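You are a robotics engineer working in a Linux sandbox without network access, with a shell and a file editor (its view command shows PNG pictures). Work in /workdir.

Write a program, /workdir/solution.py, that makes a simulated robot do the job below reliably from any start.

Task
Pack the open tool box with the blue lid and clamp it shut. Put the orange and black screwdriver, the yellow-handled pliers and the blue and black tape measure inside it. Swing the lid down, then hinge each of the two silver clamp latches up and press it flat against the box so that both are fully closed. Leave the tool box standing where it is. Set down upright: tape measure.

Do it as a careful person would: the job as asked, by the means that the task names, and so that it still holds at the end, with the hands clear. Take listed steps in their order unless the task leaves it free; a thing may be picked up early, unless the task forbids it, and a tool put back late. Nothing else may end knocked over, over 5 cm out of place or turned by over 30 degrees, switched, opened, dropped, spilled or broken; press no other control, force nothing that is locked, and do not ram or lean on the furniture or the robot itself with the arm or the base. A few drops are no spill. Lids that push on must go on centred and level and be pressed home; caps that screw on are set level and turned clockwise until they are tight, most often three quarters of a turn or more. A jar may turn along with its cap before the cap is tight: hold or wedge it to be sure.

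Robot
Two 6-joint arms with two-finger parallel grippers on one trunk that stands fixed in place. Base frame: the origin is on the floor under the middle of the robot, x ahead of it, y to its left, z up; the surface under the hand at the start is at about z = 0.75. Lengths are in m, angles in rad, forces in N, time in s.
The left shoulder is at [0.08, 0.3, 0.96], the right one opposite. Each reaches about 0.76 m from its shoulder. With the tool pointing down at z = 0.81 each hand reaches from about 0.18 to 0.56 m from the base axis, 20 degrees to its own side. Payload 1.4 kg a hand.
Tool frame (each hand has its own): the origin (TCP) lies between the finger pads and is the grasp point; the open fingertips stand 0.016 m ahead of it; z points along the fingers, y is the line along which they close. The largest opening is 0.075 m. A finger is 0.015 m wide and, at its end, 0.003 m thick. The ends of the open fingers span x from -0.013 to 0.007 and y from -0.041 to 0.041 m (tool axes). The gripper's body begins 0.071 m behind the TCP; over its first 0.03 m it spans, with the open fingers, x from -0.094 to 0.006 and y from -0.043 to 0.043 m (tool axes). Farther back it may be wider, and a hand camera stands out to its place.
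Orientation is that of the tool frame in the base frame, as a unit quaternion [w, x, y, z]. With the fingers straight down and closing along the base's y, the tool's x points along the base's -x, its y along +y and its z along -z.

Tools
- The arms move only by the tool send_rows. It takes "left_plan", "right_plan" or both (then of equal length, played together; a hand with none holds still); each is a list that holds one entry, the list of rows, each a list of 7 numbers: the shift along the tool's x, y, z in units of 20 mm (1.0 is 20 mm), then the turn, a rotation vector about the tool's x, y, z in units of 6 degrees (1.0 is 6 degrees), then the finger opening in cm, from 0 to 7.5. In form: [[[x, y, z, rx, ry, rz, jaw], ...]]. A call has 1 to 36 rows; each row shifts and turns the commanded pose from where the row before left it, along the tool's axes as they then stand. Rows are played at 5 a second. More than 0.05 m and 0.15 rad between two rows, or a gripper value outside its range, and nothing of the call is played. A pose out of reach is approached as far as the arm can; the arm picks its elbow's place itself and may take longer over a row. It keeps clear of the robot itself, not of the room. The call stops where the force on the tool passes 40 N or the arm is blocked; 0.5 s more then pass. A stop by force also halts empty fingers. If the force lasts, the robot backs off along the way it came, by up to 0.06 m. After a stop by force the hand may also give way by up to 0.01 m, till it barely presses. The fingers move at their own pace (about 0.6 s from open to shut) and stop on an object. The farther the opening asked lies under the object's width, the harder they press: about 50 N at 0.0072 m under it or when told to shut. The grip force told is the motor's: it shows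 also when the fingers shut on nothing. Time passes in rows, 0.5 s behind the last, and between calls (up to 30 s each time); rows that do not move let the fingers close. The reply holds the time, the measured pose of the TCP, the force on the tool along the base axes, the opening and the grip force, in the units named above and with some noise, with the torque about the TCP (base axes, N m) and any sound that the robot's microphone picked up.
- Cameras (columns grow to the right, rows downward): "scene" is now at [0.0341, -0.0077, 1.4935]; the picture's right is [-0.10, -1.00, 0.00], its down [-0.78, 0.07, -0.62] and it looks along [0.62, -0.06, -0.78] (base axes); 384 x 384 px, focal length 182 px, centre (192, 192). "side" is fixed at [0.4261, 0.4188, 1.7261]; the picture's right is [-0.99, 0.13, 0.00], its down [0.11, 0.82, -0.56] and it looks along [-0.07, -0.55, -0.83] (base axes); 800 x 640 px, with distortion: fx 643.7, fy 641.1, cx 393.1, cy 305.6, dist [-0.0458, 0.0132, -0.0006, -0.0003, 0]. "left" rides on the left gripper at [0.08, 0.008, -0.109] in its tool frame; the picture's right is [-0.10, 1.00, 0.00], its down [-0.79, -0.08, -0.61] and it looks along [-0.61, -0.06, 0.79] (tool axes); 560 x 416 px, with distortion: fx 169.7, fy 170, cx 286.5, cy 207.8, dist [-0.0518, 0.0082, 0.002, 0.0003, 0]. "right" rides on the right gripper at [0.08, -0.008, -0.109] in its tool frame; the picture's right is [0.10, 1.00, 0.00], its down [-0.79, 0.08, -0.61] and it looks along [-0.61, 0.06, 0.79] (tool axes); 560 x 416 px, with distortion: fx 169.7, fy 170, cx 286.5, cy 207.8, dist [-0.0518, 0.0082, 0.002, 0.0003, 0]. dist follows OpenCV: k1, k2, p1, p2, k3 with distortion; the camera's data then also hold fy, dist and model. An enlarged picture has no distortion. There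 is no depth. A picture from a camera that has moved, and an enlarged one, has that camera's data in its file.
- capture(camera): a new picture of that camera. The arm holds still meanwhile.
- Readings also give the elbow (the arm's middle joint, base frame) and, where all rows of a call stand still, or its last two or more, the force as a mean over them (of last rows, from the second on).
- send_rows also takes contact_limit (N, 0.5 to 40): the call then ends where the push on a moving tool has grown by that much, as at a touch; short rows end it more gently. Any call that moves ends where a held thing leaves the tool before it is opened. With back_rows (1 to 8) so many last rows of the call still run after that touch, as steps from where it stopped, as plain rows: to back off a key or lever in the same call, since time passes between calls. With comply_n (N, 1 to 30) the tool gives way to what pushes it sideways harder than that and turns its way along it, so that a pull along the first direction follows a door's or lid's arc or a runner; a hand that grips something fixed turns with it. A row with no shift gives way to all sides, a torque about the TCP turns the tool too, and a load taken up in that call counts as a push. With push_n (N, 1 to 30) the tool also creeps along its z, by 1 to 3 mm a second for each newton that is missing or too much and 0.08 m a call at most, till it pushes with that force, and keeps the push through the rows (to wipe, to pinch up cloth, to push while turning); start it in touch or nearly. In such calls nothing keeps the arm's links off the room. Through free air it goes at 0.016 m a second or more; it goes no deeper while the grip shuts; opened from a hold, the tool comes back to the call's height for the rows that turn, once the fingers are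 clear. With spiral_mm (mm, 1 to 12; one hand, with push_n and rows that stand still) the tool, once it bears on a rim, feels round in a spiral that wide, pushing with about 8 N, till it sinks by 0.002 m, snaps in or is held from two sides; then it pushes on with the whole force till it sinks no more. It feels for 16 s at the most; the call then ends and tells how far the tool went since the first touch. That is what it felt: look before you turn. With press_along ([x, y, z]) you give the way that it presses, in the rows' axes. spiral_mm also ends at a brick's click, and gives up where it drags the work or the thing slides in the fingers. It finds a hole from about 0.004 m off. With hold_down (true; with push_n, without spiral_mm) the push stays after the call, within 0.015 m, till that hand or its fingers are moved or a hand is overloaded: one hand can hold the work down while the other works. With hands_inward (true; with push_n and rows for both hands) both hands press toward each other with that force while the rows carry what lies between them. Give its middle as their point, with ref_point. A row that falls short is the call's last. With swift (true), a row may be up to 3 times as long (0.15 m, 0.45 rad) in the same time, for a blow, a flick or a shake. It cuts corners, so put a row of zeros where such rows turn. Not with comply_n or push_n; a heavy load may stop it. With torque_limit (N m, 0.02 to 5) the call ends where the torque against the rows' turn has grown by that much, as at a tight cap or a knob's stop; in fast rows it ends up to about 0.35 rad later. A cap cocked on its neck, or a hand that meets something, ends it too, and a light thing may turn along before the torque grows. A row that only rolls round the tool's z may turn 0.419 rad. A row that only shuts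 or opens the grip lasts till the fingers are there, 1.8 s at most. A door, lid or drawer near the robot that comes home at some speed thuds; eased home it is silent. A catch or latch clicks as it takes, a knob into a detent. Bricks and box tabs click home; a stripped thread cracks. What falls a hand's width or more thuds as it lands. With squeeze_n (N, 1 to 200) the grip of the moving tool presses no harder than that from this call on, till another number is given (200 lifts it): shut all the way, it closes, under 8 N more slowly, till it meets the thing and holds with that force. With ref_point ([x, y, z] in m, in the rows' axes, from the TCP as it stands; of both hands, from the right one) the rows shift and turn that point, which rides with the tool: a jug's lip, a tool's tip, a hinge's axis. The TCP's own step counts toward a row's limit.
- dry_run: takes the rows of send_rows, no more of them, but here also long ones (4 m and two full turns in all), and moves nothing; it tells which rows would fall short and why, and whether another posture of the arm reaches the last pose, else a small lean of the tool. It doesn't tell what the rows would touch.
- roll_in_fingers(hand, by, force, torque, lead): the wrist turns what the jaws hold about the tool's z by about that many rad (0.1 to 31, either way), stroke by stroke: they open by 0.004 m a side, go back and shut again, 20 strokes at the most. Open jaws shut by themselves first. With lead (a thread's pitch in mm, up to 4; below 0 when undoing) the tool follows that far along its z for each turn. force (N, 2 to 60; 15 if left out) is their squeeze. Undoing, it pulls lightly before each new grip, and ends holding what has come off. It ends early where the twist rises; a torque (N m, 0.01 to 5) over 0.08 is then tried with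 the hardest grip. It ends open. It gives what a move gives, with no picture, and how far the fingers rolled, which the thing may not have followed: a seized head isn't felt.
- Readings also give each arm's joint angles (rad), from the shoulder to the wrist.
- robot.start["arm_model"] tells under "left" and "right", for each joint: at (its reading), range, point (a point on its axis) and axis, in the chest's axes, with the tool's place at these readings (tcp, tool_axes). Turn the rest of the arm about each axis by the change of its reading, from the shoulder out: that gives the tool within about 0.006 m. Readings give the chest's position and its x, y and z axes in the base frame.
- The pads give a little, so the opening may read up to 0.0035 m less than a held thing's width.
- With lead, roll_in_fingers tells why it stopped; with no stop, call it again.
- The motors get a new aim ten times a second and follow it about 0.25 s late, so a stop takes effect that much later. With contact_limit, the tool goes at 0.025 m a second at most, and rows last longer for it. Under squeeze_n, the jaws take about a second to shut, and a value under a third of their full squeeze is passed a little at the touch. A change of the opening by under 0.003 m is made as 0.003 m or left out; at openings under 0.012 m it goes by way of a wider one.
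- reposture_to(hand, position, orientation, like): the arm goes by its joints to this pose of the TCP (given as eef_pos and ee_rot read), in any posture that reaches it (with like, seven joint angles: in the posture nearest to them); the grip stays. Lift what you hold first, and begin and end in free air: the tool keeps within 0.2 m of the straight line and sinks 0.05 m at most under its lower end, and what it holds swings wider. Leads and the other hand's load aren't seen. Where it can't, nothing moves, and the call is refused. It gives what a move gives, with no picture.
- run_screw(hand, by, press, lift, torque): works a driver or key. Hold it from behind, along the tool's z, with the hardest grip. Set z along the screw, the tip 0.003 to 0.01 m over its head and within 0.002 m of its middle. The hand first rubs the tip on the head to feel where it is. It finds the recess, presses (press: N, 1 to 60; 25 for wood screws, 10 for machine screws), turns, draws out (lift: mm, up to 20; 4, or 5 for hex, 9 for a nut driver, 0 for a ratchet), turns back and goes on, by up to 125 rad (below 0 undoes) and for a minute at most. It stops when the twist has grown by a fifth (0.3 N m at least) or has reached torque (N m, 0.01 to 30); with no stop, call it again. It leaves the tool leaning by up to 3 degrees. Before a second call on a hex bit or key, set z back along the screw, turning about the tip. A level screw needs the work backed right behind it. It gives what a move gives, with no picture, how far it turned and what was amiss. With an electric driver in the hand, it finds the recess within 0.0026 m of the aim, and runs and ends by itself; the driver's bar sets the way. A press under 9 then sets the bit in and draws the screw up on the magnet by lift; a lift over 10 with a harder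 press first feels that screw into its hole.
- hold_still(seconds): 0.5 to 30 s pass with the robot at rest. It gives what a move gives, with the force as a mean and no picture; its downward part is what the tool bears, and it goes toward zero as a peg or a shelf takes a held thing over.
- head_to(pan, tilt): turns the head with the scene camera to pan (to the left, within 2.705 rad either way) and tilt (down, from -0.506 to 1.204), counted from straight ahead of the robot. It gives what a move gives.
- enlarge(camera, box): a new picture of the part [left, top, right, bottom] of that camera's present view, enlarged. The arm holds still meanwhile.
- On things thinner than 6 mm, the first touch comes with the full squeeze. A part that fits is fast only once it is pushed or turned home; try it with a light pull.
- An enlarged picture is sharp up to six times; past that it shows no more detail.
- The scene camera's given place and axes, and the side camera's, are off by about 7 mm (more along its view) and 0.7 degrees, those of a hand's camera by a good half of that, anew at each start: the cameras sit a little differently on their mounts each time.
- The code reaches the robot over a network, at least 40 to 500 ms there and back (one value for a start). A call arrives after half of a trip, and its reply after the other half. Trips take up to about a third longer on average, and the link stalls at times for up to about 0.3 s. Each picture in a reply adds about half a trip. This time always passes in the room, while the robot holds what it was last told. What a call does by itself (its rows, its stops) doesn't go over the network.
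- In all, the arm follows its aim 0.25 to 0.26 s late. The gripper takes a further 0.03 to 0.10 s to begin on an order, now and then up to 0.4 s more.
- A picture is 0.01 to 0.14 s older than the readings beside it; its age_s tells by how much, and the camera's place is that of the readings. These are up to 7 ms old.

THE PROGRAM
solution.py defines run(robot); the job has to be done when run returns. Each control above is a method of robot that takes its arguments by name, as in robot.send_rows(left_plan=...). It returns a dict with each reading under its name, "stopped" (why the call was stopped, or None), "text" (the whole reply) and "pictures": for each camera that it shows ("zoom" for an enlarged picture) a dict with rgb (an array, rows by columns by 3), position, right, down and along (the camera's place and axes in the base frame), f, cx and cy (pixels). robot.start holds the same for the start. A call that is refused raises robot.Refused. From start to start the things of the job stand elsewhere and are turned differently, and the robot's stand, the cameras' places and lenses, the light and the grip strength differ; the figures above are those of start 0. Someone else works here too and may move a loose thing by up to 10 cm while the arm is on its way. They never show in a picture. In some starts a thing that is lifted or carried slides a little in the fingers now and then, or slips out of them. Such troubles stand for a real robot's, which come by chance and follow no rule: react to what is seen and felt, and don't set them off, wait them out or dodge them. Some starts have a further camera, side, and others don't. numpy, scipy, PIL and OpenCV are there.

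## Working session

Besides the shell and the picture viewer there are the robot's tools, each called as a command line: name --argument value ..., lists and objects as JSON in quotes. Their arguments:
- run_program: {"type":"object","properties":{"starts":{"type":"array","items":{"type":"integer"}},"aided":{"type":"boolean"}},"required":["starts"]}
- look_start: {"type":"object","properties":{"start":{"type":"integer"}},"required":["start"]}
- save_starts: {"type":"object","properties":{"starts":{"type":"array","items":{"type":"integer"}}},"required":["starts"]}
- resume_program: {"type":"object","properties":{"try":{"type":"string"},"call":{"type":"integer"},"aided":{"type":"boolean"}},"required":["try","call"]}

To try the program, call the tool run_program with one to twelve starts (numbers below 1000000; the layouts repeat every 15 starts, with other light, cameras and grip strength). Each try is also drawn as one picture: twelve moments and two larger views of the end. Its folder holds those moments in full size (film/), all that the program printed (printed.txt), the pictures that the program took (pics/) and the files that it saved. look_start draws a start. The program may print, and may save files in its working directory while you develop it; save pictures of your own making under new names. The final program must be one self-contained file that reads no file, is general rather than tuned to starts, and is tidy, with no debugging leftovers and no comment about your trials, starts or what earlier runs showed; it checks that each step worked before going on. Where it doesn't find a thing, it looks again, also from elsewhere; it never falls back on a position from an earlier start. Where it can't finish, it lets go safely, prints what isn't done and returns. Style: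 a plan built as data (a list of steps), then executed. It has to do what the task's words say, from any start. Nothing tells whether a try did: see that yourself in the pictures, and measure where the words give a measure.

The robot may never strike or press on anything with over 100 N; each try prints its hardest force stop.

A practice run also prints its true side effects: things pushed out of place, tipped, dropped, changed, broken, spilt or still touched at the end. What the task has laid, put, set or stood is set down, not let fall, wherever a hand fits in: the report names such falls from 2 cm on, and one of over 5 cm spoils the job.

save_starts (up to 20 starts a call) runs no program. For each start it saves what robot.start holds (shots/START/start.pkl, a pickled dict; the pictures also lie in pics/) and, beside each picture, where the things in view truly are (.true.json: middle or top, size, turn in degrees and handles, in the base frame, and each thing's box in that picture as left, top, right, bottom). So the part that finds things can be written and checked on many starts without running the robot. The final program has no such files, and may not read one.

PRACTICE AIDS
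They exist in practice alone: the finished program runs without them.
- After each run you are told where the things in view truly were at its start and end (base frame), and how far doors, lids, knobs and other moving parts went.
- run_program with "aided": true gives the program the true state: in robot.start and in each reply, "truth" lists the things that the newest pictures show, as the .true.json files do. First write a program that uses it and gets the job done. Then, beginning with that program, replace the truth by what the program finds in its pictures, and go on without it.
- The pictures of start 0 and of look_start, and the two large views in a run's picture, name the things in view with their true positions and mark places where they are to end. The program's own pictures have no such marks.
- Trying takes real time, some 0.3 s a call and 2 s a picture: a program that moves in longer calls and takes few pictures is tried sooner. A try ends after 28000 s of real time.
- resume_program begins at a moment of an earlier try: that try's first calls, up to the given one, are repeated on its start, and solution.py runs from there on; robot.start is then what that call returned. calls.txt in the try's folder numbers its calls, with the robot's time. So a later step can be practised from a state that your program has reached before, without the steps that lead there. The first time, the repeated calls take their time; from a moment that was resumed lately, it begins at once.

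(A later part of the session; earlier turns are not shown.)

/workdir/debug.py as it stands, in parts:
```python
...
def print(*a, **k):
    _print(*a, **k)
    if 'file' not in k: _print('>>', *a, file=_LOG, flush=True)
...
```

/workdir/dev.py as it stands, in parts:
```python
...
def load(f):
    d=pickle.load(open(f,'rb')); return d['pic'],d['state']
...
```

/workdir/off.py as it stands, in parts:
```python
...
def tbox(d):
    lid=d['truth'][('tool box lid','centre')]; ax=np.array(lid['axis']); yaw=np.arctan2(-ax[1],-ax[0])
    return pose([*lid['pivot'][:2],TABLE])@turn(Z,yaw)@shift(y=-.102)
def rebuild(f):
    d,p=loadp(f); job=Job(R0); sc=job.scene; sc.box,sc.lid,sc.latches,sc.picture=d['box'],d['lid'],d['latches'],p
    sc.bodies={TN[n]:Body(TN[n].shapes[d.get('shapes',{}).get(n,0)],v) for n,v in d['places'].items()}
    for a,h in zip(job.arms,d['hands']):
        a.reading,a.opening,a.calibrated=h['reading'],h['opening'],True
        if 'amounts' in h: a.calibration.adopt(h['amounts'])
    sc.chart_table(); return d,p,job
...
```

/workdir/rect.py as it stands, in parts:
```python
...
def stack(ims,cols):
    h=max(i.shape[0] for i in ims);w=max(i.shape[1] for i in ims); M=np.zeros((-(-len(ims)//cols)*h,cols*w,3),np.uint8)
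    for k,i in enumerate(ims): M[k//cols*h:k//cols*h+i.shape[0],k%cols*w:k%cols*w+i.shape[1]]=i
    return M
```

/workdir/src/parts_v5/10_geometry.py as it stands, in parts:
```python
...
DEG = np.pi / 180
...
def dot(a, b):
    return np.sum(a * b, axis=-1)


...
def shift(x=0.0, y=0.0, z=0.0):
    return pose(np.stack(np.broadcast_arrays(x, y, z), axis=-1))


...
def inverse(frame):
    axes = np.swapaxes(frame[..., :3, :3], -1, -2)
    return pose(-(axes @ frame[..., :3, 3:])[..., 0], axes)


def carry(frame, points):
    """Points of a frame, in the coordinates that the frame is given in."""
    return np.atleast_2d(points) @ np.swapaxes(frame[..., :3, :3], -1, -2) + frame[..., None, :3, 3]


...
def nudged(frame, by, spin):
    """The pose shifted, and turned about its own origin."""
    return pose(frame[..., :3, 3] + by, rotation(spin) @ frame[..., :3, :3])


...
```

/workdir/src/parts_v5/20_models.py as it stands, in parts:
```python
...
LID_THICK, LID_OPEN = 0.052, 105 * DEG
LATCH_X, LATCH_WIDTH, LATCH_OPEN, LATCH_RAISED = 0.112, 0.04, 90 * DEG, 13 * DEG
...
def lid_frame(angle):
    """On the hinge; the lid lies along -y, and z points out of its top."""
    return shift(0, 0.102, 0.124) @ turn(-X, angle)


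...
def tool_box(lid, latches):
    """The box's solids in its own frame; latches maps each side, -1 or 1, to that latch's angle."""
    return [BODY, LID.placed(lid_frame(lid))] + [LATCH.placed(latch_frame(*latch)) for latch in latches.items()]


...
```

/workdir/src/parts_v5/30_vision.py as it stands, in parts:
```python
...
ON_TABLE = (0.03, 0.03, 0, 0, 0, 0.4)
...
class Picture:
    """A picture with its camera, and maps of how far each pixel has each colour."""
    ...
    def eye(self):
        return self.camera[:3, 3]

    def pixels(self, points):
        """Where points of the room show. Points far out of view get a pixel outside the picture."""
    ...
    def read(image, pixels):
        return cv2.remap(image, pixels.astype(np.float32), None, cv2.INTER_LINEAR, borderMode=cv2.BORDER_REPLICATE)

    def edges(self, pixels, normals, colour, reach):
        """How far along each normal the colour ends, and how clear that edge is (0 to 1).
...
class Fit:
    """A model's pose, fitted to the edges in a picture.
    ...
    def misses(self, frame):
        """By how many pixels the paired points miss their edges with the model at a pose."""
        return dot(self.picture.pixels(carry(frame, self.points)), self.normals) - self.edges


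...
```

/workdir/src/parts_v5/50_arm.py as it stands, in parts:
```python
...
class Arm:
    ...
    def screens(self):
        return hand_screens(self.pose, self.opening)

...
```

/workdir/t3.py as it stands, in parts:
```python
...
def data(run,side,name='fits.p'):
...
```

run_program --starts '[30,66,16,17]' --aided true

```text
start 30: the program ran to its end; ended at 531 s after 303 calls; force stops 0; side effects: none; picture: runs/028_start30/film.png
truly, at the start (base frame, m): cross screwdriver middle [0.247, -0.177, 0.765], turned -135.0 degrees; tool box top [0.552, -0.198, 0.754], turned -45.0 degrees; pliers middle [0.524, 0.111, 0.758], turned -135.0 degrees; tape measure middle [0.389, -0.035, 0.783], turned -135.0 degrees; tool box lid middle [0.671, -0.078, 0.965], turned to 105.0 degrees (shut 0.0, open 105.0); left tool box latch middle [0.377, -0.214, 0.832], turned to 90.0 degrees (shut 0.0, open 90.0); right tool box latch middle [0.535, -0.373, 0.832], turned to 90.0 degrees (shut 0.0, open 90.0); tool box middle [0.548, -0.201, 0.811], turned -45.0 degrees; test lamp switch middle [0.428, -0.585, 0.779], turned to 7.0 degrees (shut -7.0, open 7.0); violet test lamp middle [0.46, -0.582, 0.792], turned 97.0 degrees; violet test lamp cord middle [0.18, -0.65, 0.756]
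truly, at the end (base frame, m): cross screwdriver middle [0.63, -0.228, 0.769], turned 129.0 degrees; tool box top [0.552, -0.198, 0.754], turned -45.0 degrees; pliers middle [0.549, -0.229, 0.762], turned 133.0 degrees; tape measure middle [0.448, -0.114, 0.787], turned 162.0 degrees; tool box lid middle [0.55, -0.2, 0.915], turned to -0.0 degrees (shut 0.0, open 105.0); left tool box latch middle [0.392, -0.199, 0.871], turned to 0.0 degrees (shut 0.0, open 90.0); right tool box latch middle [0.55, -0.358, 0.871], turned to 0.0 degrees (shut 0.0, open 90.0); test lamp switch middle [0.428, -0.585, 0.779], turned to 7.0 degrees (shut -7.0, open 7.0); violet test lamp middle [0.46, -0.582, 0.792], turned 97.0 degrees; tool box middle [0.549, -0.201, 0.811], turned -45.0 degrees; tracker power switch middle [0.35, -0.704, 0.8], turned to -7.0 degrees (shut -7.0, open 7.0); violet test lamp cord middle [0.18, -0.65, 0.756]; log key middle [0.315, -0.739, 0.798], slid to -0.0 (shut 0.0, open 0.005); calibration key middle [0.279, -0.774, 0.798], slid to -0.0 (shut 0.0, open 0.005)
truly, parts that move: tool box lid turns from 0 (shut) to 105 (open) degrees: 105 at the start, -0 to 105 on the way, -0 at the end; left tool box latch turns from 0 (shut) to 90 (open) degrees: 90 at the start, -0 to 90 on the way, 0 at the end; right tool box latch turns from 0 (shut) to 90 (open) degrees: 90 at the start, -0 to 90 on the way, 0 at the end; test lamp switch turns from -7 (shut) to 7 (open) degrees: 7 at the start, 7 to 7 on the way, 7 at the end; tracker power switch turns from -7 (shut) to 7 (open) degrees: -7 at the start, -7 to -7 on the way, -7 at the end; log key slides from 0 (shut) to 5 (open) mm: -0 at the start, -0 to -0 on the way, -0 at the end; calibration key slides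 from 0 (shut) to 5 (open) mm: -0 at the start, -0 to -0 on the way, -0 at the end; record key slides from 0 (shut) to 5 (open) mm: -0 at the start, -0 to -0 on the way, -0 at the end
The tool box is packed and clamped shut.

start 66: the program ran to its end; ended at 609 s after 308 calls; force stops 0; side effects: none; picture: runs/028_start66/film.png
truly, at the start (base frame, m): cross screwdriver middle [0.212, -0.141, 0.765], turned -135.0 degrees; tool box top [0.516, -0.163, 0.754], turned -45.0 degrees; pliers middle [0.489, 0.146, 0.758], turned -135.0 degrees; tape measure middle [0.353, 0.001, 0.783], turned -135.0 degrees; tool box lid middle [0.636, -0.043, 0.965], turned to 105.0 degrees (shut 0.0, open 105.0); left tool box latch middle [0.341, -0.179, 0.832], turned to 90.0 degrees (shut 0.0, open 90.0); right tool box latch middle [0.5, -0.337, 0.832], turned to 90.0 degrees (shut 0.0, open 90.0); tool box middle [0.513, -0.166, 0.811], turned -45.0 degrees; violet test lamp middle [0.425, -0.546, 0.792], turned 97.0 degrees; test lamp switch middle [0.393, -0.55, 0.779], turned to 7.0 degrees (shut -7.0, open 7.0); tracker power switch middle [0.315, -0.668, 0.8], turned to -7.0 degrees (shut -7.0, open 7.0); violet test lamp cord middle [0.145, -0.615, 0.756]; log key middle [0.279, -0.704, 0.798], slid to -0.0 (shut 0.0, open 0.005)
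truly, at the end (base frame, m): cross screwdriver middle [0.562, -0.169, 0.769], turned -57.0 degrees; tool box top [0.515, -0.16, 0.754], turned -45.0 degrees; pliers middle [0.538, -0.234, 0.762], turned 133.0 degrees; tape measure middle [0.411, -0.074, 0.787], turned 148.0 degrees; tool box lid middle [0.513, -0.162, 0.915], turned to -0.0 degrees (shut 0.0, open 105.0); left tool box latch middle [0.355, -0.161, 0.871], turned to 0.0 degrees (shut 0.0, open 90.0); right tool box latch middle [0.513, -0.32, 0.871], turned to 0.0 degrees (shut 0.0, open 90.0); test lamp switch middle [0.393, -0.55, 0.779], turned to 7.0 degrees (shut -7.0, open 7.0); violet test lamp middle [0.425, -0.546, 0.792], turned 97.0 degrees; tracker power switch middle [0.315, -0.668, 0.8], turned to -7.0 degrees (shut -7.0, open 7.0); tool box middle [0.512, -0.164, 0.811], turned -45.0 degrees; log key middle [0.279, -0.704, 0.798], slid to -0.0 (shut 0.0, open 0.005); violet test lamp cord middle [0.145, -0.615, 0.756]; calibration key middle [0.244, -0.739, 0.798], slid to -0.0 (shut 0.0, open 0.005); record key middle [0.209, -0.774, 0.798], slid to -0.0 (shut 0.0, open 0.005)
truly, parts that move: tool box lid turns from 0 (shut) to 105 (open) degrees: 105 at the start, -0 to 105 on the way, -0 at the end; left tool box latch turns from 0 (shut) to 90 (open) degrees: 90 at the start, -0 to 90 on the way, 0 at the end; right tool box latch turns from 0 (shut) to 90 (open) degrees: 90 at the start, -0 to 90 on the way, 0 at the end; test lamp switch turns from -7 (shut) to 7 (open) degrees: 7 at the start, 7 to 7 on the way, 7 at the end; tracker power switch turns from -7 (shut) to 7 (open) degrees: -7 at the start, -7 to -7 on the way, -7 at the end; log key slides from 0 (shut) to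 5 (open) mm: -0 at the start, -0 to -0 on the way, -0 at the end; calibration key slides from 0 (shut) to 5 (open) mm: -0 at the start, -0 to -0 on the way, -0 at the end; record key slides from 0 (shut) to 5 (open) mm: -0 at the start, -0 to -0 on the way, -0 at the end
The tool box is packed and clamped shut.

start 16: the program ran to its end; ended at 632 s after 336 calls; force stops 0; side effects: none; picture: runs/028_start16/film.png
truly, at the start (base frame, m): cross screwdriver middle [0.283, -0.071, 0.765], turned -135.0 degrees; tool box top [0.587, -0.092, 0.754], turned -45.0 degrees; pliers middle [0.56, 0.217, 0.758], turned -135.0 degrees; tape measure middle [0.424, 0.071, 0.783], turned -135.0 degrees; tool box lid middle [0.706, 0.028, 0.965], turned to 105.0 degrees (shut 0.0, open 105.0); left tool box latch middle [0.412, -0.108, 0.832], turned to 90.0 degrees (shut 0.0, open 90.0); right tool box latch middle [0.571, -0.267, 0.832], turned to 90.0 degrees (shut 0.0, open 90.0); test lamp switch middle [0.464, -0.479, 0.779], turned to 7.0 degrees (shut -7.0, open 7.0); violet test lamp middle [0.495, -0.475, 0.792], turned 97.0 degrees; tool box middle [0.584, -0.095, 0.811], turned -45.0 degrees; tracker power switch middle [0.386, -0.598, 0.8], turned to -7.0 degrees (shut -7.0, open 7.0); violet test lamp cord middle [0.216, -0.544, 0.756]; log key middle [0.35, -0.633, 0.798], slid to -0.0 (shut 0.0, open 0.005); calibration key middle [0.315, -0.668, 0.798], slid to -0.0 (shut 0.0, open 0.005); record key middle [0.279, -0.704, 0.798], slid to -0.0 (shut 0.0, open 0.005)
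truly, at the end (base frame, m): cross screwdriver middle [0.669, -0.092, 0.769], turned 138.0 degrees; tool box top [0.59, -0.093, 0.754], turned -45.0 degrees; pliers middle [0.574, -0.113, 0.762], turned 148.0 degrees; tape measure middle [0.498, -0.009, 0.787], turned 135.0 degrees; tool box lid middle [0.588, -0.095, 0.915], turned to -0.0 degrees (shut 0.0, open 105.0); left tool box latch middle [0.43, -0.094, 0.871], turned to 0.0 degrees (shut 0.0, open 90.0); right tool box latch middle [0.588, -0.253, 0.871], turned to 0.0 degrees (shut 0.0, open 90.0); test lamp switch middle [0.464, -0.479, 0.779], turned to 7.0 degrees (shut -7.0, open 7.0); tracker power switch middle [0.386, -0.598, 0.8], turned to -7.0 degrees (shut -7.0, open 7.0); violet test lamp middle [0.495, -0.475, 0.792], turned 97.0 degrees; violet test lamp cord middle [0.216, -0.544, 0.756]; log key middle [0.35, -0.633, 0.798], slid to -0.0 (shut 0.0, open 0.005); calibration key middle [0.315, -0.668, 0.798], slid to -0.0 (shut 0.0, open 0.005); record key middle [0.279, -0.704, 0.798], slid to -0.0 (shut 0.0, open 0.005); tool box middle [0.587, -0.096, 0.811], turned -45.0 degrees; violet test lamp plug middle [0.021, -0.672, 0.825], turned 135.0 degrees
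truly, parts that move: tool box lid turns from 0 (shut) to 105 (open) degrees: 105 at the start, -0 to 105 on the way, -0 at the end; left tool box latch turns from 0 (shut) to 90 (open) degrees: 90 at the start, -0 to 90 on the way, 0 at the end; right tool box latch turns from 0 (shut) to 90 (open) degrees: 90 at the start, -0 to 90 on the way, 0 at the end; test lamp switch turns from -7 (shut) to 7 (open) degrees: 7 at the start, 7 to 7 on the way, 7 at the end; tracker power switch turns from -7 (shut) to 7 (open) degrees: -7 at the start, -7 to -7 on the way, -7 at the end; log key slides from 0 (shut) to 5 (open) mm: -0 at the start, -0 to -0 on the way, -0 at the end; calibration key slides from 0 (shut) to 5 (open) mm: -0 at the start, -0 to -0 on the way, -0 at the end; record key slides from 0 (shut) to 5 (open) mm: -0 at the start, -0 to -0 on the way, -0 at the end
While trying to put the pliers in the box: the right hand lost what it held.
The tool box is packed and clamped shut.

start 17: the program ran to its end; ended at 637 s after 351 calls; force stops 0; side effects: tool box was pushed out of place; picture: runs/028_start17/film.png
truly, at the start (base frame, m): cross screwdriver middle [0.283, -0.071, 0.765], turned -135.0 degrees; tool box top [0.587, -0.092, 0.754], turned -45.0 degrees; pliers middle [0.56, 0.217, 0.758], turned -135.0 degrees; tape measure middle [0.424, 0.071, 0.783], turned -135.0 degrees; tool box lid middle [0.706, 0.028, 0.965], turned to 105.0 degrees (shut 0.0, open 105.0); left tool box latch middle [0.412, -0.108, 0.832], turned to 90.0 degrees (shut 0.0, open 90.0); right tool box latch middle [0.571, -0.267, 0.832], turned to 90.0 degrees (shut 0.0, open 90.0); test lamp switch middle [0.464, -0.479, 0.779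], turned to 7.0 degrees (shut -7.0, open 7.0); violet test lamp middle [0.495, -0.475, 0.792], turned 97.0 degrees; tool box middle [0.584, -0.095, 0.811], turned -45.0 degrees; tracker power switch middle [0.386, -0.598, 0.8], turned to -7.0 degrees (shut -7.0, open 7.0); violet test lamp cord middle [0.216, -0.544, 0.756]; log key middle [0.35, -0.633, 0.798], slid to -0.0 (shut 0.0, open 0.005)
truly, at the end (base frame, m): cross screwdriver middle [0.718, -0.173, 0.769], turned -55.0 degrees; pliers middle [0.613, -0.167, 0.762], turned -52.0 degrees; tape measure middle [0.528, -0.067, 0.787], turned -134.0 degrees; tool box lid middle [0.642, -0.146, 0.915], turned to -0.0 degrees (shut 0.0, open 105.0); left tool box latch middle [0.485, -0.159, 0.871], turned to 0.0 degrees (shut 0.0, open 90.0); right tool box latch middle [0.642, -0.32, 0.832], turned to 90.0 degrees (shut 0.0, open 90.0); test lamp switch middle [0.464, -0.479, 0.779], turned to 7.0 degrees (shut -7.0, open 7.0); tracker power switch middle [0.386, -0.598, 0.8], turned to -7.0 degrees (shut -7.0, open 7.0); violet test lamp middle [0.495, -0.475, 0.792], turned 97.0 degrees; violet test lamp cord middle [0.216, -0.544, 0.756]; log key middle [0.35, -0.633, 0.798], slid to -0.0 (shut 0.0, open 0.005); calibration key middle [0.315, -0.668, 0.798], slid to -0.0 (shut 0.0, open 0.005); record key middle [0.279, -0.704, 0.798], slid to -0.0 (shut 0.0, open 0.005); violet test lamp plug middle [0.021, -0.672, 0.825], turned 135.0 degrees
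truly, parts that move: tool box lid turns from 0 (shut) to 105 (open) degrees: 105 at the start, -0 to 105 on the way, -0 at the end; left tool box latch turns from 0 (shut) to 90 (open) degrees: 90 at the start, -0 to 90 on the way, 0 at the end; right tool box latch turns from 0 (shut) to 90 (open) degrees: 90 at the start, 90 to 90 on the way, 90 at the end; test lamp switch turns from -7 (shut) to 7 (open) degrees: 7 at the start, 7 to 7 on the way, 7 at the end; tracker power switch turns from -7 (shut) to 7 (open) degrees: -7 at the start, -7 to -7 on the way, -7 at the end; log key slides from 0 (shut) to 5 (open) mm: -0 at the start, -0 to -0 on the way, -0 at the end; calibration key slides from 0 (shut) to 5 (open) mm: -0 at the start, -0 to -0 on the way, -0 at the end; record key slides from 0 (shut) to 5 (open) mm: -0 at the start, -0 to -0 on the way, -0 at the end
While trying to put the screwdriver in the box: the hand does not find the screwdriver in the place expected.
Not done: put the tape measure in the box; hinge the right latch up; press the right latch flat.
```

```bash
cd /workdir && cat lg.sh; grep -n "=====\|>>\|TEXT\|TRUE\|SWEEP\|PLAN" runs/028_start17/log.txt | cut -c1-220 | tail -50
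```

```text
#!/bin/bash
# lg.sh run [width] [from-regex] : log without calibration noise
awk -v pat="===== ${3:-put the screw}" '$0~pat{p=1} p' runs/$1/log.txt | grep -v "grip 0.075\|find .* True" | cut -c1-${2:-200}
55:[45 111s] PLAN screwdriver grip 0 right rating 1.31 z [-0.53 -0.22 -0.82] y [ 0.23 -0.97  0.11] rest [101  43   5] y171
58:>> While trying to put the screwdriver in the box: the hand does not find the screwdriver in the place expected.
61:      TRUE box [ 0.587 -0.092] -45 | 105.0 | 90.0 | 90.0 | cros [-281 -191   15] y-92 t0 | plie [-238  200    8] y-90 t1 | tape [-231    0   33] y-90 t1
65:[50 137s] ===== put the screwdriver in the box
66:[50 137s] PLAN screwdriver grip 0 left rating 1.17 z [ 0.66  0.3  -0.69] y [-0.2   0.95  0.22] rest [15 37  5] y-10
81:      TRUE box [ 0.587 -0.092] -45 | 105.0 | 90.0 | 90.0 | cros [75 26 19] y-14 t0 | plie [-238  200    8] y-90 t1 | tape [-231    0   33] y-90 t1
85:[90 204s] ===== put the pliers in the box
86:[90 204s] PLAN pliers grip 1 left rating 0.54 z [-0.16  0.18 -0.97] y [ 0.01 -0.98 -0.18] rest [-206 -281    2] y157
101:      TRUE box [ 0.587 -0.092] -45 | 105.0 | 90.0 | 90.0 | cros [75 26 19] y-14 t0 | plie [-203 -258    8] y168 t1 | tape [-231    0   33] y-90 t1
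104:[127 288s] ===== put the pliers in the box
105:[127 288s] PLAN pliers grip 0 right rating 0.65 z [ 0.53  0.1  -0.84] y [ 0.08 -0.99 -0.07] rest [  5 -28   4] y-1
120:      TRUE box [ 0.587 -0.092] -45 | 105.0 | 90.0 | 90.0 | cros [76 25 19] y-14 t0 | plie [ -6 -36  12] y-12 t1 | tape [-231    0   33] y-90 t1
123:[166 355s] ===== put the tape measure in the box
124:[166 355s] PLAN tape measure grip 0 right rating 1.09 z [-0.31  0.32 -0.9 ] y [-0.   -0.94 -0.33] rest [-131  -19    4] y-94
138:      TRUE box [ 0.587 -0.092] -45 | 105.0 | 90.0 | 90.0 | cros [76 25 19] y-14 t0 | plie [ -6 -36  12] y-12 t1 | tape [-134  -16   37] y-94 t1
140:[199 412s] ===== swing the lid down
141:[199 412s] SWEEP left rating 1.48 z [ 0.92  0.01 -0.4 ] [ 0.84  0.31 -0.44] x [-0.38  0.92 -0.09]
156:[214 439s] TEXT heard: thud
161:      TRUE box [ 0.587 -0.092] -45 | -0.0 | 90.0 | 90.0 | cros [76 25 19] y-14 t0 | plie [ -6 -36  12] y-12 t1 | tape [-133  -17   37] y-94 t1
162:[220 448s] ===== hinge the left latch up
163:[220 448s] SWEEP right rating 1.62 z [-0.    0.64 -0.77] [-0.    0.71 -0.71] x [ 0.   -0.71 -0.71]
170:      TRUE box [ 0.587 -0.092] -45 | -0.0 | 15.3 | 90.0 | cros [75 24 19] y-14 t0 | plie [ -7 -37  12] y-12 t1 | tape [-134  -18   37] y-94 t1
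171:[245 486s] ===== swing the lid down
172:[245 486s] SWEEP left rating 1.48 z [ 0.85  0.24 -0.47] [ 0.85  0.31 -0.44] x [-0.38  0.92 -0.09]
194:      TRUE box [ 0.608 -0.114] -43 | -0.0 | 15.4 | 90.0 | cros [76 25 19] y-14 t0 | plie [ -8 -36  12] y-12 t1 | tape [-135  -16   37] y-94 t1
195:[269 522s] ===== press the left latch flat
196:[269 522s] SWEEP right rating 1.82 z [ 0.    0.87 -0.5 ] [ 0.    0.82 -0.57] x [-1. -0.  0.]
201:[287 548s] TEXT heard: click
206:      TRUE box [ 0.608 -0.114] -43 | -0.0 | 0.0 | 90.0 | cros [76 25 19] y-14 t0 | plie [ -8 -36  12] y-12 t1 | tape [-135  -16   37] y-94 t1
207:[292 558s] ===== swing the lid down
208:[292 558s] SWEEP left rating 1.48 z [ 0.85  0.24 -0.47] [ 0.84  0.31 -0.44] x [-0.38  0.92 -0.09]
228:      TRUE box [ 0.628 -0.131] -41 | -0.0 | 0.0 | 90.0 | cros [74 25 19] y-15 t0 | plie [ -8 -37  12] y-12 t1 | tape [-136  -15   37] y-94 t1
229:[312 592s] ===== swing the lid down
230:[312 592s] SWEEP right rating 1.48 z [ 0.85  0.24 -0.47] [ 0.84  0.31 -0.44] x [ 0.38 -0.92  0.09]
246:      TRUE box [ 0.644 -0.144] -40 | -0.0 | 0.0 | 90.0 | cros [75 25 19] y-15 t0 | plie [ -9 -38  12] y-12 t1 | tape [-139  -16   37] y-94 t1
247:[330 622s] ===== put the tape measure in the box
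249:      TRUE box [ 0.644 -0.144] -40 | -0.0 | 0.0 | 90.0 | cros [75 25 19] y-15 t0 | plie [ -9 -38  12] y-12 t1 | tape [-139  -16   37] y-94 t1
250:[333 622s] ===== put the tape measure in the box
252:      TRUE box [ 0.644 -0.144] -40 | -0.0 | 0.0 | 90.0 | cros [75 25 19] y-15 t0 | plie [ -9 -38  12] y-12 t1 | tape [-139  -16   37] y-94 t1
253:[336 622s] ===== put the tape measure in the box
255:      TRUE box [ 0.644 -0.144] -40 | -0.0 | 0.0 | 90.0 | cros [75 25 19] y-15 t0 | plie [ -9 -38  12] y-12 t1 | tape [-139  -16   37] y-94 t1
256:[339 622s] ===== put the tape measure in the box
258:      TRUE box [ 0.644 -0.144] -40 | -0.0 | 0.0 | 90.0 | cros [75 25 19] y-15 t0 | plie [ -9 -38  12] y-12 t1 | tape [-139  -16   37] y-94 t1
259:[342 622s] ===== put the tape measure in the box
261:      TRUE box [ 0.644 -0.144] -40 | -0.0 | 0.0 | 90.0 | cros [75 25 19] y-15 t0 | plie [ -9 -38  12] y-12 t1 | tape [-139  -16   37] y-94 t1
262:[345 622s] ===== put the tape measure in the box
264:      TRUE box [ 0.644 -0.144] -40 | -0.0 | 0.0 | 90.0 | cros [75 25 19] y-15 t0 | plie [ -9 -38  12] y-12 t1 | tape [-139  -16   37] y-94 t1
265:[348 622s] ===== put the tape measure in the box
267:      TRUE box [ 0.644 -0.144] -40 | -0.0 | 0.0 | 90.0 | cros [75 25 19] y-15 t0 | plie [ -9 -38  12] y-12 t1 | tape [-139  -16   37] y-94 t1
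268:>> Not done: put the tape measure in the box; hinge the right latch up; press the right latch flat.
```

View /workdir/runs/028_start17/film.png

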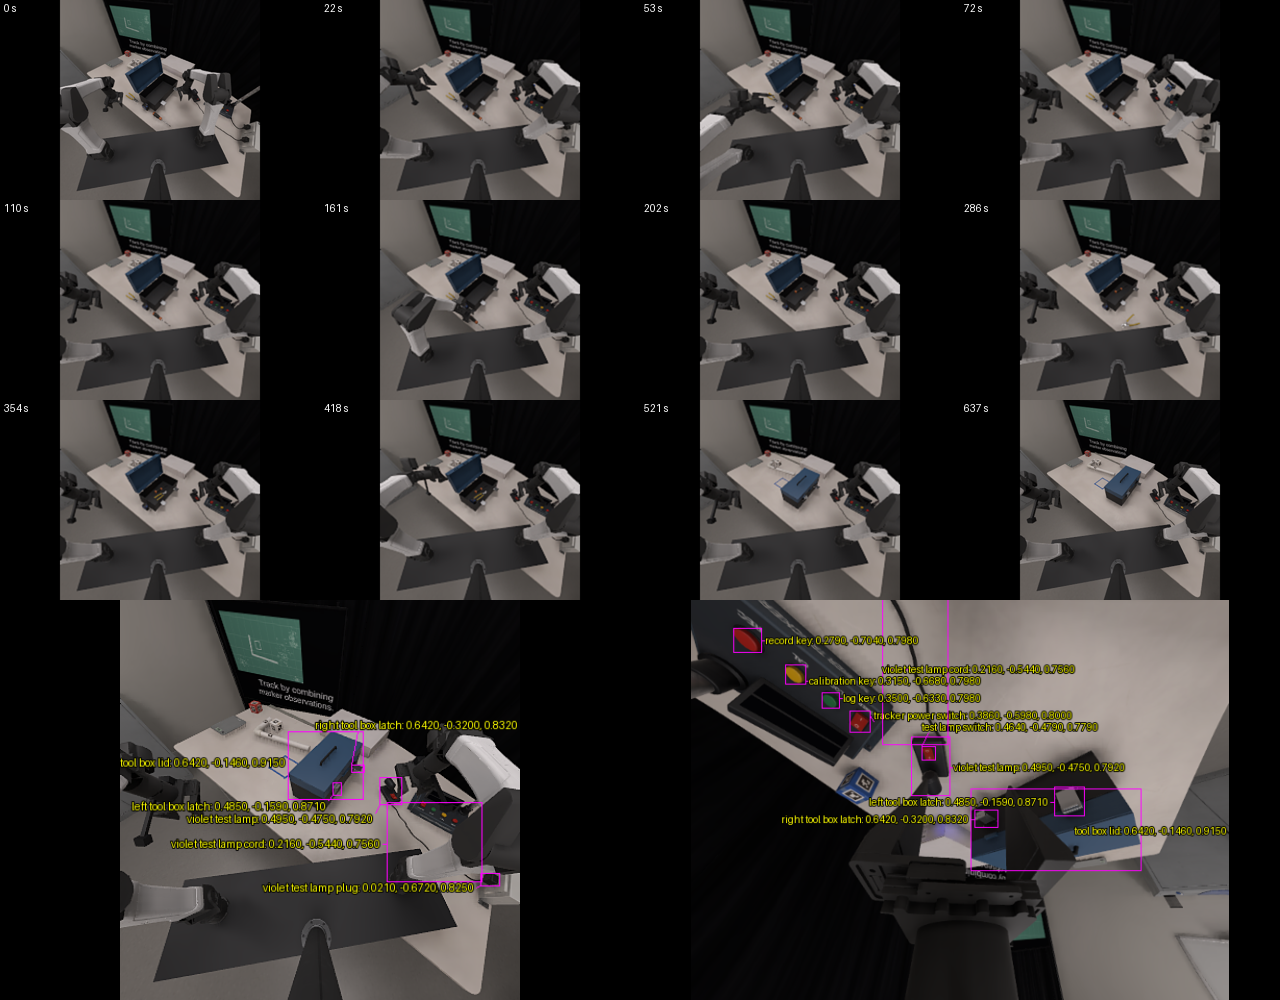

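```bash
cd /workdir && grep -n "scene.pkl" runs/028_start17/log.txt | cut -c1-150 | tail -22; cat show.py; cat off.py
```

```text
25:[26 60s] 011_scene.pkl box [ 0.607 -0.084] -45.6 lid 105 latches 90.0 90.0 
30:[27 60s] 012_scene.pkl box [ 0.607 -0.084] -45.6 lid 105 latches 90.0 90.0 
44:[44 111s] 020_scene.pkl box [ 0.609 -0.083] -45.8 lid 105 latches 90.0 90.0 
49:[45 111s] 021_scene.pkl box [ 0.609 -0.083] -45.7 lid 105 latches 90.0 90.0 
60:[50 137s] 023_scene.pkl box [ 0.607 -0.084] -45.7 lid 105 latches 90.0 90.0 
80:[90 204s] 029_scene.pkl box [ 0.609 -0.083] -45.7 lid 105 latches 90.0 90.0 
100:[127 288s] 035_scene.pkl box [ 0.607 -0.084] -45.6 lid 105 latches 90.0 90.0 
119:[166 355s] 041_scene.pkl box [ 0.609 -0.083] -45.7 lid 105 latches 90.0 90.0 
137:[199 412s] 047_scene.pkl box [ 0.605 -0.084] -46.2 lid 105 latches 90.0 90.0 
160:[220 448s] 050_scene.pkl box [ 0.602 -0.087] -45.7 lid 0 latches 90.0 90.0 
169:[245 486s] 053_scene.pkl box [ 0.597 -0.09 ] -45.8 lid 15 latches 13.0 90.0 
193:[269 522s] 056_scene.pkl box [ 0.624 -0.109] -43.8 lid 0 latches 15.0 90.0 
205:[292 558s] 059_scene.pkl box [ 0.621 -0.11 ] -44.6 lid 15 latches 15.0 90.0 
227:[312 592s] 062_scene.pkl box [ 0.64  -0.128] -43.1 lid 15 latches 15.0 90.0 
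245:[330 622s] 065_scene.pkl box [ 0.66  -0.141] -41.0 lid 0 latches 0.0 90.0 
248:[333 622s] 066_scene.pkl box [ 0.66  -0.141] -40.9 lid 0 latches 2.5 90.0 
251:[336 622s] 067_scene.pkl box [ 0.66  -0.141] -40.8 lid 0 latches 0.0 90.0 
254:[339 622s] 068_scene.pkl box [ 0.66  -0.141] -40.8 lid 0 latches 2.5 90.0 
257:[342 622s] 069_scene.pkl box [ 0.66  -0.141] -40.8 lid 0 latches 0.0 90.0 
260:[345 622s] 070_scene.pkl box [ 0.66  -0.141] -40.9 lid 0 latches 2.5 90.0 
263:[348 622s] 071_scene.pkl box [ 0.66  -0.141] -40.8 lid 0 latches 0.0 90.0 
266:[351 622s] 072_scene.pkl box [ 0.66  -0.141] -40.9 lid 0 latches 2.5 90.0 
# python3 show.py out cols k file.pkl...   overlays of believed models
from dev import *
TN={t.name:t for t in THINGS}
def loadp(f):
    d=pickle.load(open(f,'rb')); p=Picture(d['pic'],d.get('camera')); return d,p
def overlay(f,k):
    d,p=loadp(f); im=canvas(p,k,.5)
    if 'box' in d:
        sc=hand_screens(d['tool'],d['opening']) if 'tool' in d else []
        draw(im,p,tool_box(d['lid'],d['latches']),d['box'],k,screens=sc)
        for n,pl in d['places'].items(): draw(im,p,TN[n].shapes[d.get('shapes',{}).get(n,0)].solids,pl,k,(0,255,0),sc)
    if 'tool' in d:
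        p.camera=d['tool']@d['mount']; draw(im,p,fingers(d['opening']),d['tool'],k,(255,0,255))
    cv2.putText(im,f.split('/')[-1][:-4],(5,16),0,.6,(0,0,255),2); return im
if __name__=='__main__':
    cv2.imwrite(sys.argv[1],stack([overlay(f,float(sys.argv[3])) for f in sys.argv[4:]],int(sys.argv[2])))
# offline harness: rebuild scene/arms from a *_scene.pkl
exec(open('/workdir/show.py').read().split("if __name__")[0].replace("# python3","#"))
for f in('50_arm','60_planning','70_scene','80_job'): exec(open('/workdir/parts/%s.py'%f).read())
class R0: start=start(0)
def tbox(d):
    lid=d['truth'][('tool box lid','centre')]; ax=np.array(lid['axis']); yaw=np.arctan2(-ax[1],-ax[0])
    return pose([*lid['pivot'][:2],TABLE])@turn(Z,yaw)@shift(y=-.102)
def rebuild(f):
    d,p=loadp(f); job=Job(R0); sc=job.scene; sc.box,sc.lid,sc.latches,sc.picture=d['box'],d['lid'],d['latches'],p
    sc.bodies={TN[n]:Body(TN[n].shapes[d.get('shapes',{}).get(n,0)],v) for n,v in d['places'].items()}
    for a,h in zip(job.arms,d['hands']):
        a.reading,a.opening,a.calibrated=h['reading'],h['opening'],True
        if 'amounts' in h: a.calibration.adopt(h['amounts'])
    sc.chart_table(); return d,p,job
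def rel(B,T): l=inverse(B)@T; return '%s y%.0f'%((l[:3,3]*1e3).round().astype(int),heading(l)/DEG)
```

```bash
cd /workdir && python3 show.py v.png 2 0.9 runs/028_start17/053_scene.pkl runs/028_start17/059_scene.pkl && python3 -c "
import cv2; print(cv2.imread('v.png').shape)"
```

```text
(346, 692, 3)
```

View /workdir/v.png

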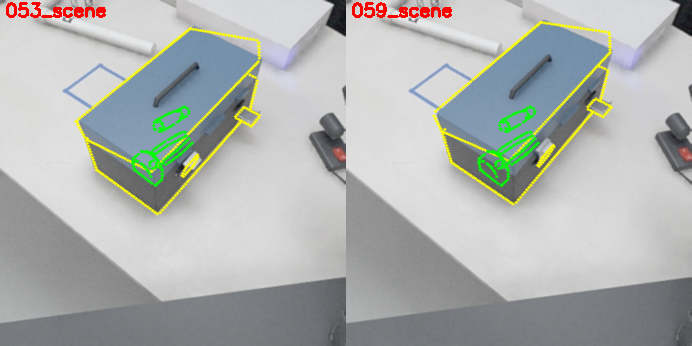

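```bash
cd /workdir && cat dev.py && cat > t26.py <<'E'
exec(open('off.py').read())
ims=[]
for f in sys.argv[1:]:
    d,p,job=rebuild(f); sc=job.scene; scr=job.screens()
    print(f,[(round(l/DEG),round(Fit(p,tool_box(l,sc.latches),sc.box,ON_TABLE,scr,reach=.03).support,2)) for l in np.linspace(0,LID_OPEN,8)[:4]])
    fit=Fit(p,tool_box(0,sc.latches),sc.box,ON_TABLE,scr,reach=.03); fit=Fit(p,tool_box(0,sc.latches),fit.pose,ON_TABLE,scr,reach=.01)
    px=p.pixels(carry(fit.pose,fit.points)); ok=(np.abs(fit.misses(fit.pose))<1.5)&(fit.clarity>.3)
    x0,y0=(px.min(0)-20).astype(int); x1,y1=(px.max(0)+20).astype(int); k=2
    for im in (np.asarray(d['pic']['rgb'])[...,::-1].astype(np.uint8), (np.dstack([p.maps['blue'],p.maps['light'],p.maps['dark']])*255).astype(np.uint8)):
        im=cv2.resize(np.ascontiguousarray(im[y0:y1,x0:x1]),None,fx=k,fy=k)
        if len(ims)%2:
          for q,o in zip(px,ok): cv2.circle(im,tuple(((q-[x0,y0]+.5)*k).astype(int)),2,(255,255,255) if o else (0,0,0),-1)
        ims.append(im)
cv2.imwrite('v.png',stack(ims,2))
E
python3 t26.py runs/028_start17/053_scene.pkl runs/027_start15/055_scene.pkl
```

```text
import pickle,glob,json,sys,time
for _f in ('10_geometry','20_models','30_vision','40_reach'): exec(open('/workdir/parts/%s.py'%_f).read())
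from rect import stack
np.set_printoptions(precision=4,suppress=True,linewidth=200)
def load(f):
    d=pickle.load(open(f,'rb')); return d['pic'],d['state']
def tool(st,side):
    w,x,y,z=st[side+'_ee_rot']; return pose(st[side+'_eef_pos'],Rotation.from_quat([x,y,z,w]).as_matrix())
def canvas(pic,k=2,g=.6): return cv2.resize((255*np.clip(pic.rgb[:,:,::-1]*.75,0,1)**g).astype(np.uint8),None,fx=k,fy=k,interpolation=cv2.INTER_CUBIC)
def draw(im,pic,solids,frame,k=2,col=(0,255,255),screens=()):
    for s,p,w in visible_outline(pic,solids,frame,screens,3/pic.focal[0]):
        for q in (pic.pixels(carry(frame,p))+.5)*k-.5: cv2.circle(im,(int(q[0]*16),int(q[1]*16)),14,col,-1,cv2.LINE_AA,4)
    return im
def planar(x,y,yaw,z=TABLE): return shift(x,y,z)@turn(Z,yaw*DEG)
def dd(a,b):
    s,r=difference(a,b); return 'mm %s deg %s'%((s*1e3).round(1),(r/DEG).round(1))
LAY={0:(.552,-.198),1:(.587,-.092),3:(.622,-.057),5:(.622,-.127),6:(.516,-.163)}
def start(s): return pickle.load(open('/workdir/shots/%d/start.pkl'%s,'rb'))
def kins(s=0):
    st=start(s); return {k:Kinematics(st['arm_model'][k],np.array(st['chest position'])) for k in('left','right')}
runs/028_start17/053_scene.pkl [(0, np.float64(0.54)), (15, np.float64(0.56)), (30, np.float64(0.42)), (45, np.float64(0.45))]
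runs/027_start15/055_scene.pkl [(0, np.float64(0.6)), (15, np.float64(0.45)), (30, np.float64(0.43)), (45, np.float64(0.3))]
```

View /workdir/v.png

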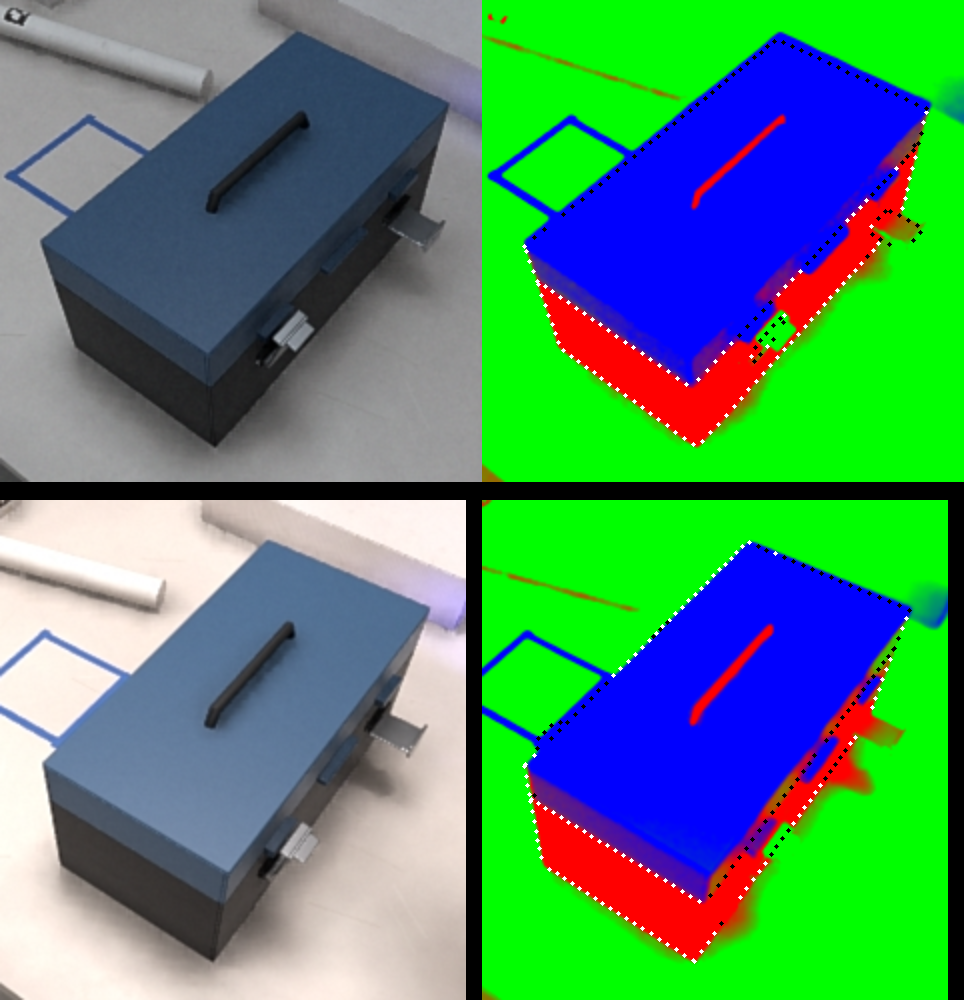

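```bash
cd /workdir && export OMP_NUM_THREADS=1 OPENBLAS_NUM_THREADS=1 && cat > t27.py <<'E'
exec(open('off.py').read())
runs=sorted(glob.glob('runs/02[2-8]_start*'))
for r in runs:
    fs=sorted(glob.glob(r+'/*_scene.pkl'))
    if not fs: continue
    try: d,p,job=rebuild(fs[0])
    except Exception as e: print(r,e); continue
    scr=job.screens(); raw=Picture(d['pic']); B=tbox(d); S=tool_box(LID_OPEN,{-1:LATCH_OPEN,1:LATCH_OPEN})
    f=Fit(raw,S,B,[.03]*3+[.05]*3,scr,raw.camera,.03); f=Fit(raw,S,f.pose,[.03]*3+[.05]*3,scr,raw.camera,.01)
    E=inverse(raw.camera)@B@inverse(f.pose)@raw.camera
    o='%s open sup %.2f camerr %s'%(r[5:],f.support,dd(np.eye(4),E))
    shut=[x for x in fs if pickle.load(open(x,'rb'))['truth'][('tool box lid','centre')]['now']<1]
    if shut:
        d,p,job=rebuild(shut[0]); scr=job.screens(); raw=Picture(d['pic']); B=tbox(d); S=tool_box(0,{-1:LATCH_OPEN,1:LATCH_OPEN})
        f=Fit(raw,S,B,[.03]*3+[.05]*3,scr,raw.camera,.03); f=Fit(raw,S,f.pose,[.03]*3+[.05]*3,scr,raw.camera,.01)
        E=inverse(raw.camera)@B@inverse(f.pose)@raw.camera
        o+=' | shut sup %.2f %s'%(f.support,dd(np.eye(4),E))
    print(o)
E
python3 t27.py
```

```text
022_start10 open sup 0.93 camerr mm [ 3.3 12.5  3.1] deg [ 0.4  0.1 -0.2] | shut sup 0.81 mm [2.  6.  4.4] deg [-0.1  0.1 -0.2]
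022_start12 open sup 0.94 camerr mm [-1.3  7.6 -2.9] deg [ 0.6 -0.3 -0.2] | shut sup 0.81 mm [-0.8 -2.2 -2. ] deg [-0.  -0.3  0. ]
022_start6 open sup 0.96 camerr mm [3.3 8.1 0.6] deg [0.2 0.2 0.6]
022_start7 open sup 0.93 camerr mm [ 5.9  5.4 -3.6] deg [ 0.7  0.2 -0.5] | shut sup 0.80 mm [ 6.5 -2.8 -2.1] deg [ 0.1  0.1 -0.6]
022_start8 open sup 0.95 camerr mm [3.4 4.5 1.6] deg [ 1.  -0.4 -0. ] | shut sup 0.80 mm [ 4.4 -5.5  2.6] deg [ 0.3 -0.6 -0. ]
022_start9 open sup 0.96 camerr mm [ 4.3 11.8 11. ] deg [1.6 0.1 0.3] | shut sup 0.81 mm [ 6.3  2.6 11.8] deg [ 0.9 -0.1  0.4]
024_start0 open sup 0.94 camerr mm [ 8.4 13.7  3.4] deg [0.9 0.4 1. ] | shut sup 0.72 mm [8.3 3.2 5.1] deg [0.1 0.4 1. ]
024_start1 open sup 0.97 camerr mm [-3.4  8.8  5.3] deg [ 0.6  0.2 -0.4] | shut sup 0.80 mm [-1.1 -0.1  5.9] deg [ 0.  -0.  -0.4]
024_start2 open sup 0.94 camerr mm [ 1.  16.8  9.3] deg [ 0.6  0.4 -0.1] | shut sup 0.79 mm [ 2.6  7.9 10.1] deg [-0.   0.2 -0.1]
024_start3 open sup 0.97 camerr mm [-3.4  5.5 -9.2] deg [0.4 0.1 0.2] | shut sup 0.82 mm [-3.8 -3.5 -7.8] deg [-0.2  0.1  0.2]
024_start4 open sup 0.94 camerr mm [ 3.5 12.5  4.4] deg [ 0.1 -0.4  0.1] | shut sup 0.81 mm [5.2 4.8 5.1] deg [-0.4 -0.5  0.1]
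024_start6 open sup 0.96 camerr mm [3.4 8.2 0.6] deg [0.2 0.2 0.6] | shut sup 0.78 mm [ 6.4 -0.6  1.7] deg [-0.5 -0.1  0.6]
025_start11 open sup 0.94 camerr mm [3.6 8.2 1.7] deg [ 0.9  0.5 -0.3] | shut sup 0.81 mm [1.6 3.  2.2] deg [ 0.4  0.6 -0.2]
025_start13 open sup 0.97 camerr mm [ 5.   4.3 -1.5] deg [-0.   0.2 -0.3] | shut sup 0.81 mm [ 6.7 -4.7 -0.4] deg [-0.7  0.1 -0.4]
025_start14 open sup 0.96 camerr mm [ -2.6  10.1 -17. ] deg [-0.1  0.   0.3] | shut sup 0.84 mm [  0.3   0.5 -15.1] deg [-0.7 -0.2  0.2]
025_start21 open sup 0.93 camerr mm [-2.3  8.5 -6.5] deg [ 0.5  0.6 -0.3] | shut sup 0.77 mm [-1.9  0.8 -5.6] deg [-0.1  0.5 -0.4]
025_start5 open sup 0.94 camerr mm [ 3.6 15.1 -6.1] deg [0.2 0.1 0.3] | shut sup 0.79 mm [ 5.8  5.2 -5.3] deg [-0.5 -0.1  0.3]
026_start11 open sup 0.94 camerr mm [3.6 8.2 1.7] deg [ 0.9  0.5 -0.3] | shut sup 0.81 mm [3.5 2.  2.6] deg [ 0.4  0.5 -0.4]
026_start13 open sup 0.97 camerr mm [ 5.   4.3 -1.4] deg [-0.   0.2 -0.3] | shut sup 0.79 mm [ 7.4 -5.3 -0.9] deg [-0.7  0.  -0.5]
026_start15 open sup 0.94 camerr mm [-3.8 12.9 13.3] deg [ 1.  -0.2  0.2]
026_start18 open sup 0.94 camerr mm [ 4.  -0.5  7.1] deg [ 0.9  0.2 -0. ] | shut sup 0.84 mm [ 2.4 -6.8  8.1] deg [0.4 0.2 0.1]
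026_start20 open sup 0.92 camerr mm [ 2.7  7.4 -3.8] deg [0.6 0.1 0.7] | shut sup 0.78 mm [ 5.3 -1.1 -3.2] deg [-0.  -0.1  0.7]
026_start36 open sup 0.95 camerr mm [ 3.2  5.5 -2.3] deg [ 1.5 -0.3 -0. ] | shut sup 0.74 mm [ 2.8 -3.6 -1. ] deg [ 0.8 -0.4  0.2]
027_start15 open sup 0.93 camerr mm [-3.9 13.  13.4] deg [ 1.1 -0.2  0.2] | shut sup 0.70 mm [-3.8  0.9 13.1] deg [ 0.2 -0.3  0.3]
027_start27 open sup 0.96 camerr mm [-1. 12. -1.] deg [ 0.5 -0.2 -0.3] | shut sup 0.83 mm [-0.9  3.4  0.2] deg [-0.1 -0.3 -0.2]
027_start35 open sup 0.94 camerr mm [  7.6  13.6 -15.5] deg [ 0.7  0.  -0.7] | shut sup 0.80 mm [  8.8   5.3 -13.8] deg [ 0.2 -0.1 -0.8]
027_start51 open sup 0.93 camerr mm [-9.9 14.2  9. ] deg [ 0.9 -0.1  0.2]
028_start16 open sup 0.96 camerr mm [ 3.5  8.7 -5.8] deg [ 0.1  0.1 -0. ] | shut sup 0.77 mm [ 2.2  1.5 -5.2] deg [-0.4  0.1  0.2]
028_start17 open sup 0.98 camerr mm [ 2.2 15.  13.5] deg [ 0.1  0.4 -0.9] | shut sup 0.82 mm [ 1.9  7.5 14.7] deg [-0.5  0.3 -0.9]
028_start30 open sup 0.93 camerr mm [ 5.6 15.6 -4.3] deg [ 0.9 -0.6 -0.3] | shut sup 0.71 mm [ 7.9  4.6 -4.8] deg [ 0.2 -0.8 -0.3]
028_start66 open sup 0.93 camerr mm [1.1 7.  1.5] deg [0.3 0.8 0.2] | shut sup 0.72 mm [ 3.2 -0.7  2. ] deg [-0.2  0.6  0.4]
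```

```bash
cd /workdir && export OMP_NUM_THREADS=1 OPENBLAS_NUM_THREADS=1 && cat > t28.py <<'E'
# bundle the box model's sizes over scene pictures (open + shut share one camera error per run)
exec(open('off.py').read())
runs=sorted(glob.glob('runs/02[2-8]_start*')); data=[]
for r in runs:
    fs=sorted(glob.glob(r+'/*_scene.pkl'))
    shut=[x for x in fs if pickle.load(open(x,'rb'))['truth'][('tool box lid','centre')]['now']<1]
    if not shut: continue
    item=[]
    for f,lid in ((fs[0],LID_OPEN),(shut[0],0)):
        d,p,job=rebuild(f); scr=job.screens(); raw=Picture(d['pic']); B=tbox(d); S=tool_box(lid,{-1:LATCH_OPEN,1:LATCH_OPEN})
        ft=Fit(raw,S,B,[.03]*3+[.05]*3,scr,raw.camera,.03); ft=Fit(raw,S,ft.pose,[.03]*3+[.05]*3,scr,raw.camera,.01)
        ok=(np.abs(ft.misses(ft.pose))<2.5)&(ft.clarity>.5); P=ft.points
        L=carry(inverse(lid_frame(lid)),P); onlid=(np.abs(L[:,0])<.2001)&(L[:,1]>-.2021)&(L[:,1]<-.0019)&(L[:,2]>-1e-4)&(L[:,2]<.0521)
        onbody=(np.abs(P[:,0])<.2001)&(np.abs(P[:,1])<.1001)&(P[:,2]<.1231)&~onlid
        ok&=onlid|onbody
        item.append((raw,B,lid,P[ok],L[ok],onlid[ok],ft.normals[ok],ft.edges[ok]))
    data.append(item)
names='boxx boxy rim lidx near far thick under hy hz open biasblue biasdark'.split()
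def res(x):
    g=x[:13]*1e-3; out=[x[:13]/5]
    for k,item in enumerate(data):
        c=x[13+6*k:19+6*k]; out.append(c); E=nudged(np.eye(4),c[:3]*[.005,.005,.01],c[3:]*.008)
        for raw,B,lid,P,L,onlid,N,ed in item:
            P2=P*[1+g[0]/.2,1+g[1]/.1,1+g[2]/.123]
            L2=L+np.column_stack([L[:,0]/.2*g[3],g[4]*(L[:,1]+.202)/.2+g[5]*(-.002-L[:,1])/.2,g[6]*L[:,2]/.052+g[7]*(1-L[:,2]/.052)])
            Q=np.where(onlid[:,None],carry(shift(0,g[8],g[9])@lid_frame(lid+(lid>0)*g[10]*5),L2),P2)
            W=carry(raw.camera@E@inverse(raw.camera)@B,Q)
            out.append((dot(raw.pixels(W),N)-ed+np.where(onlid,g[11],g[12])*500)/.6/3)
    return np.concatenate(out)
from scipy.sparse import lil_matrix
x0=np.zeros(13+6*len(data)); s=least_squares(res,x0,loss='soft_l1',max_nfev=8)
print(dict(zip(names,s.x[:13].round(2)))); C=s.x[13:].reshape(-1,6)*[5,5,10,.46,.46,.46]; print(C.mean(0),C.std(0)); print(np.std(res(s.x))*1.8)
E
time python3 t28.py
```

```text
{'boxx': np.float64(-1.05), 'boxy': np.float64(-0.5), 'rim': np.float64(-0.77), 'lidx': np.float64(-0.88), 'near': np.float64(-1.32), 'far': np.float64(-0.21), 'thick': np.float64(3.47), 'under': np.float64(0.46), 'hy': np.float64(0.33), 'hz': np.float64(-0.17), 'open': np.float64(-2.41), 'biasblue': np.float64(0.04), 'biasdark': np.float64(0.39)}
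[-1.5985 -0.378   0.6916 -0.0024 -0.1339  0.1091] [2.3217 3.1576 6.9327 0.3697 0.2877 0.4037]
0.47617090639287646
real	0m32.809s
user	0m31.838s
sys	0m0.948s
```

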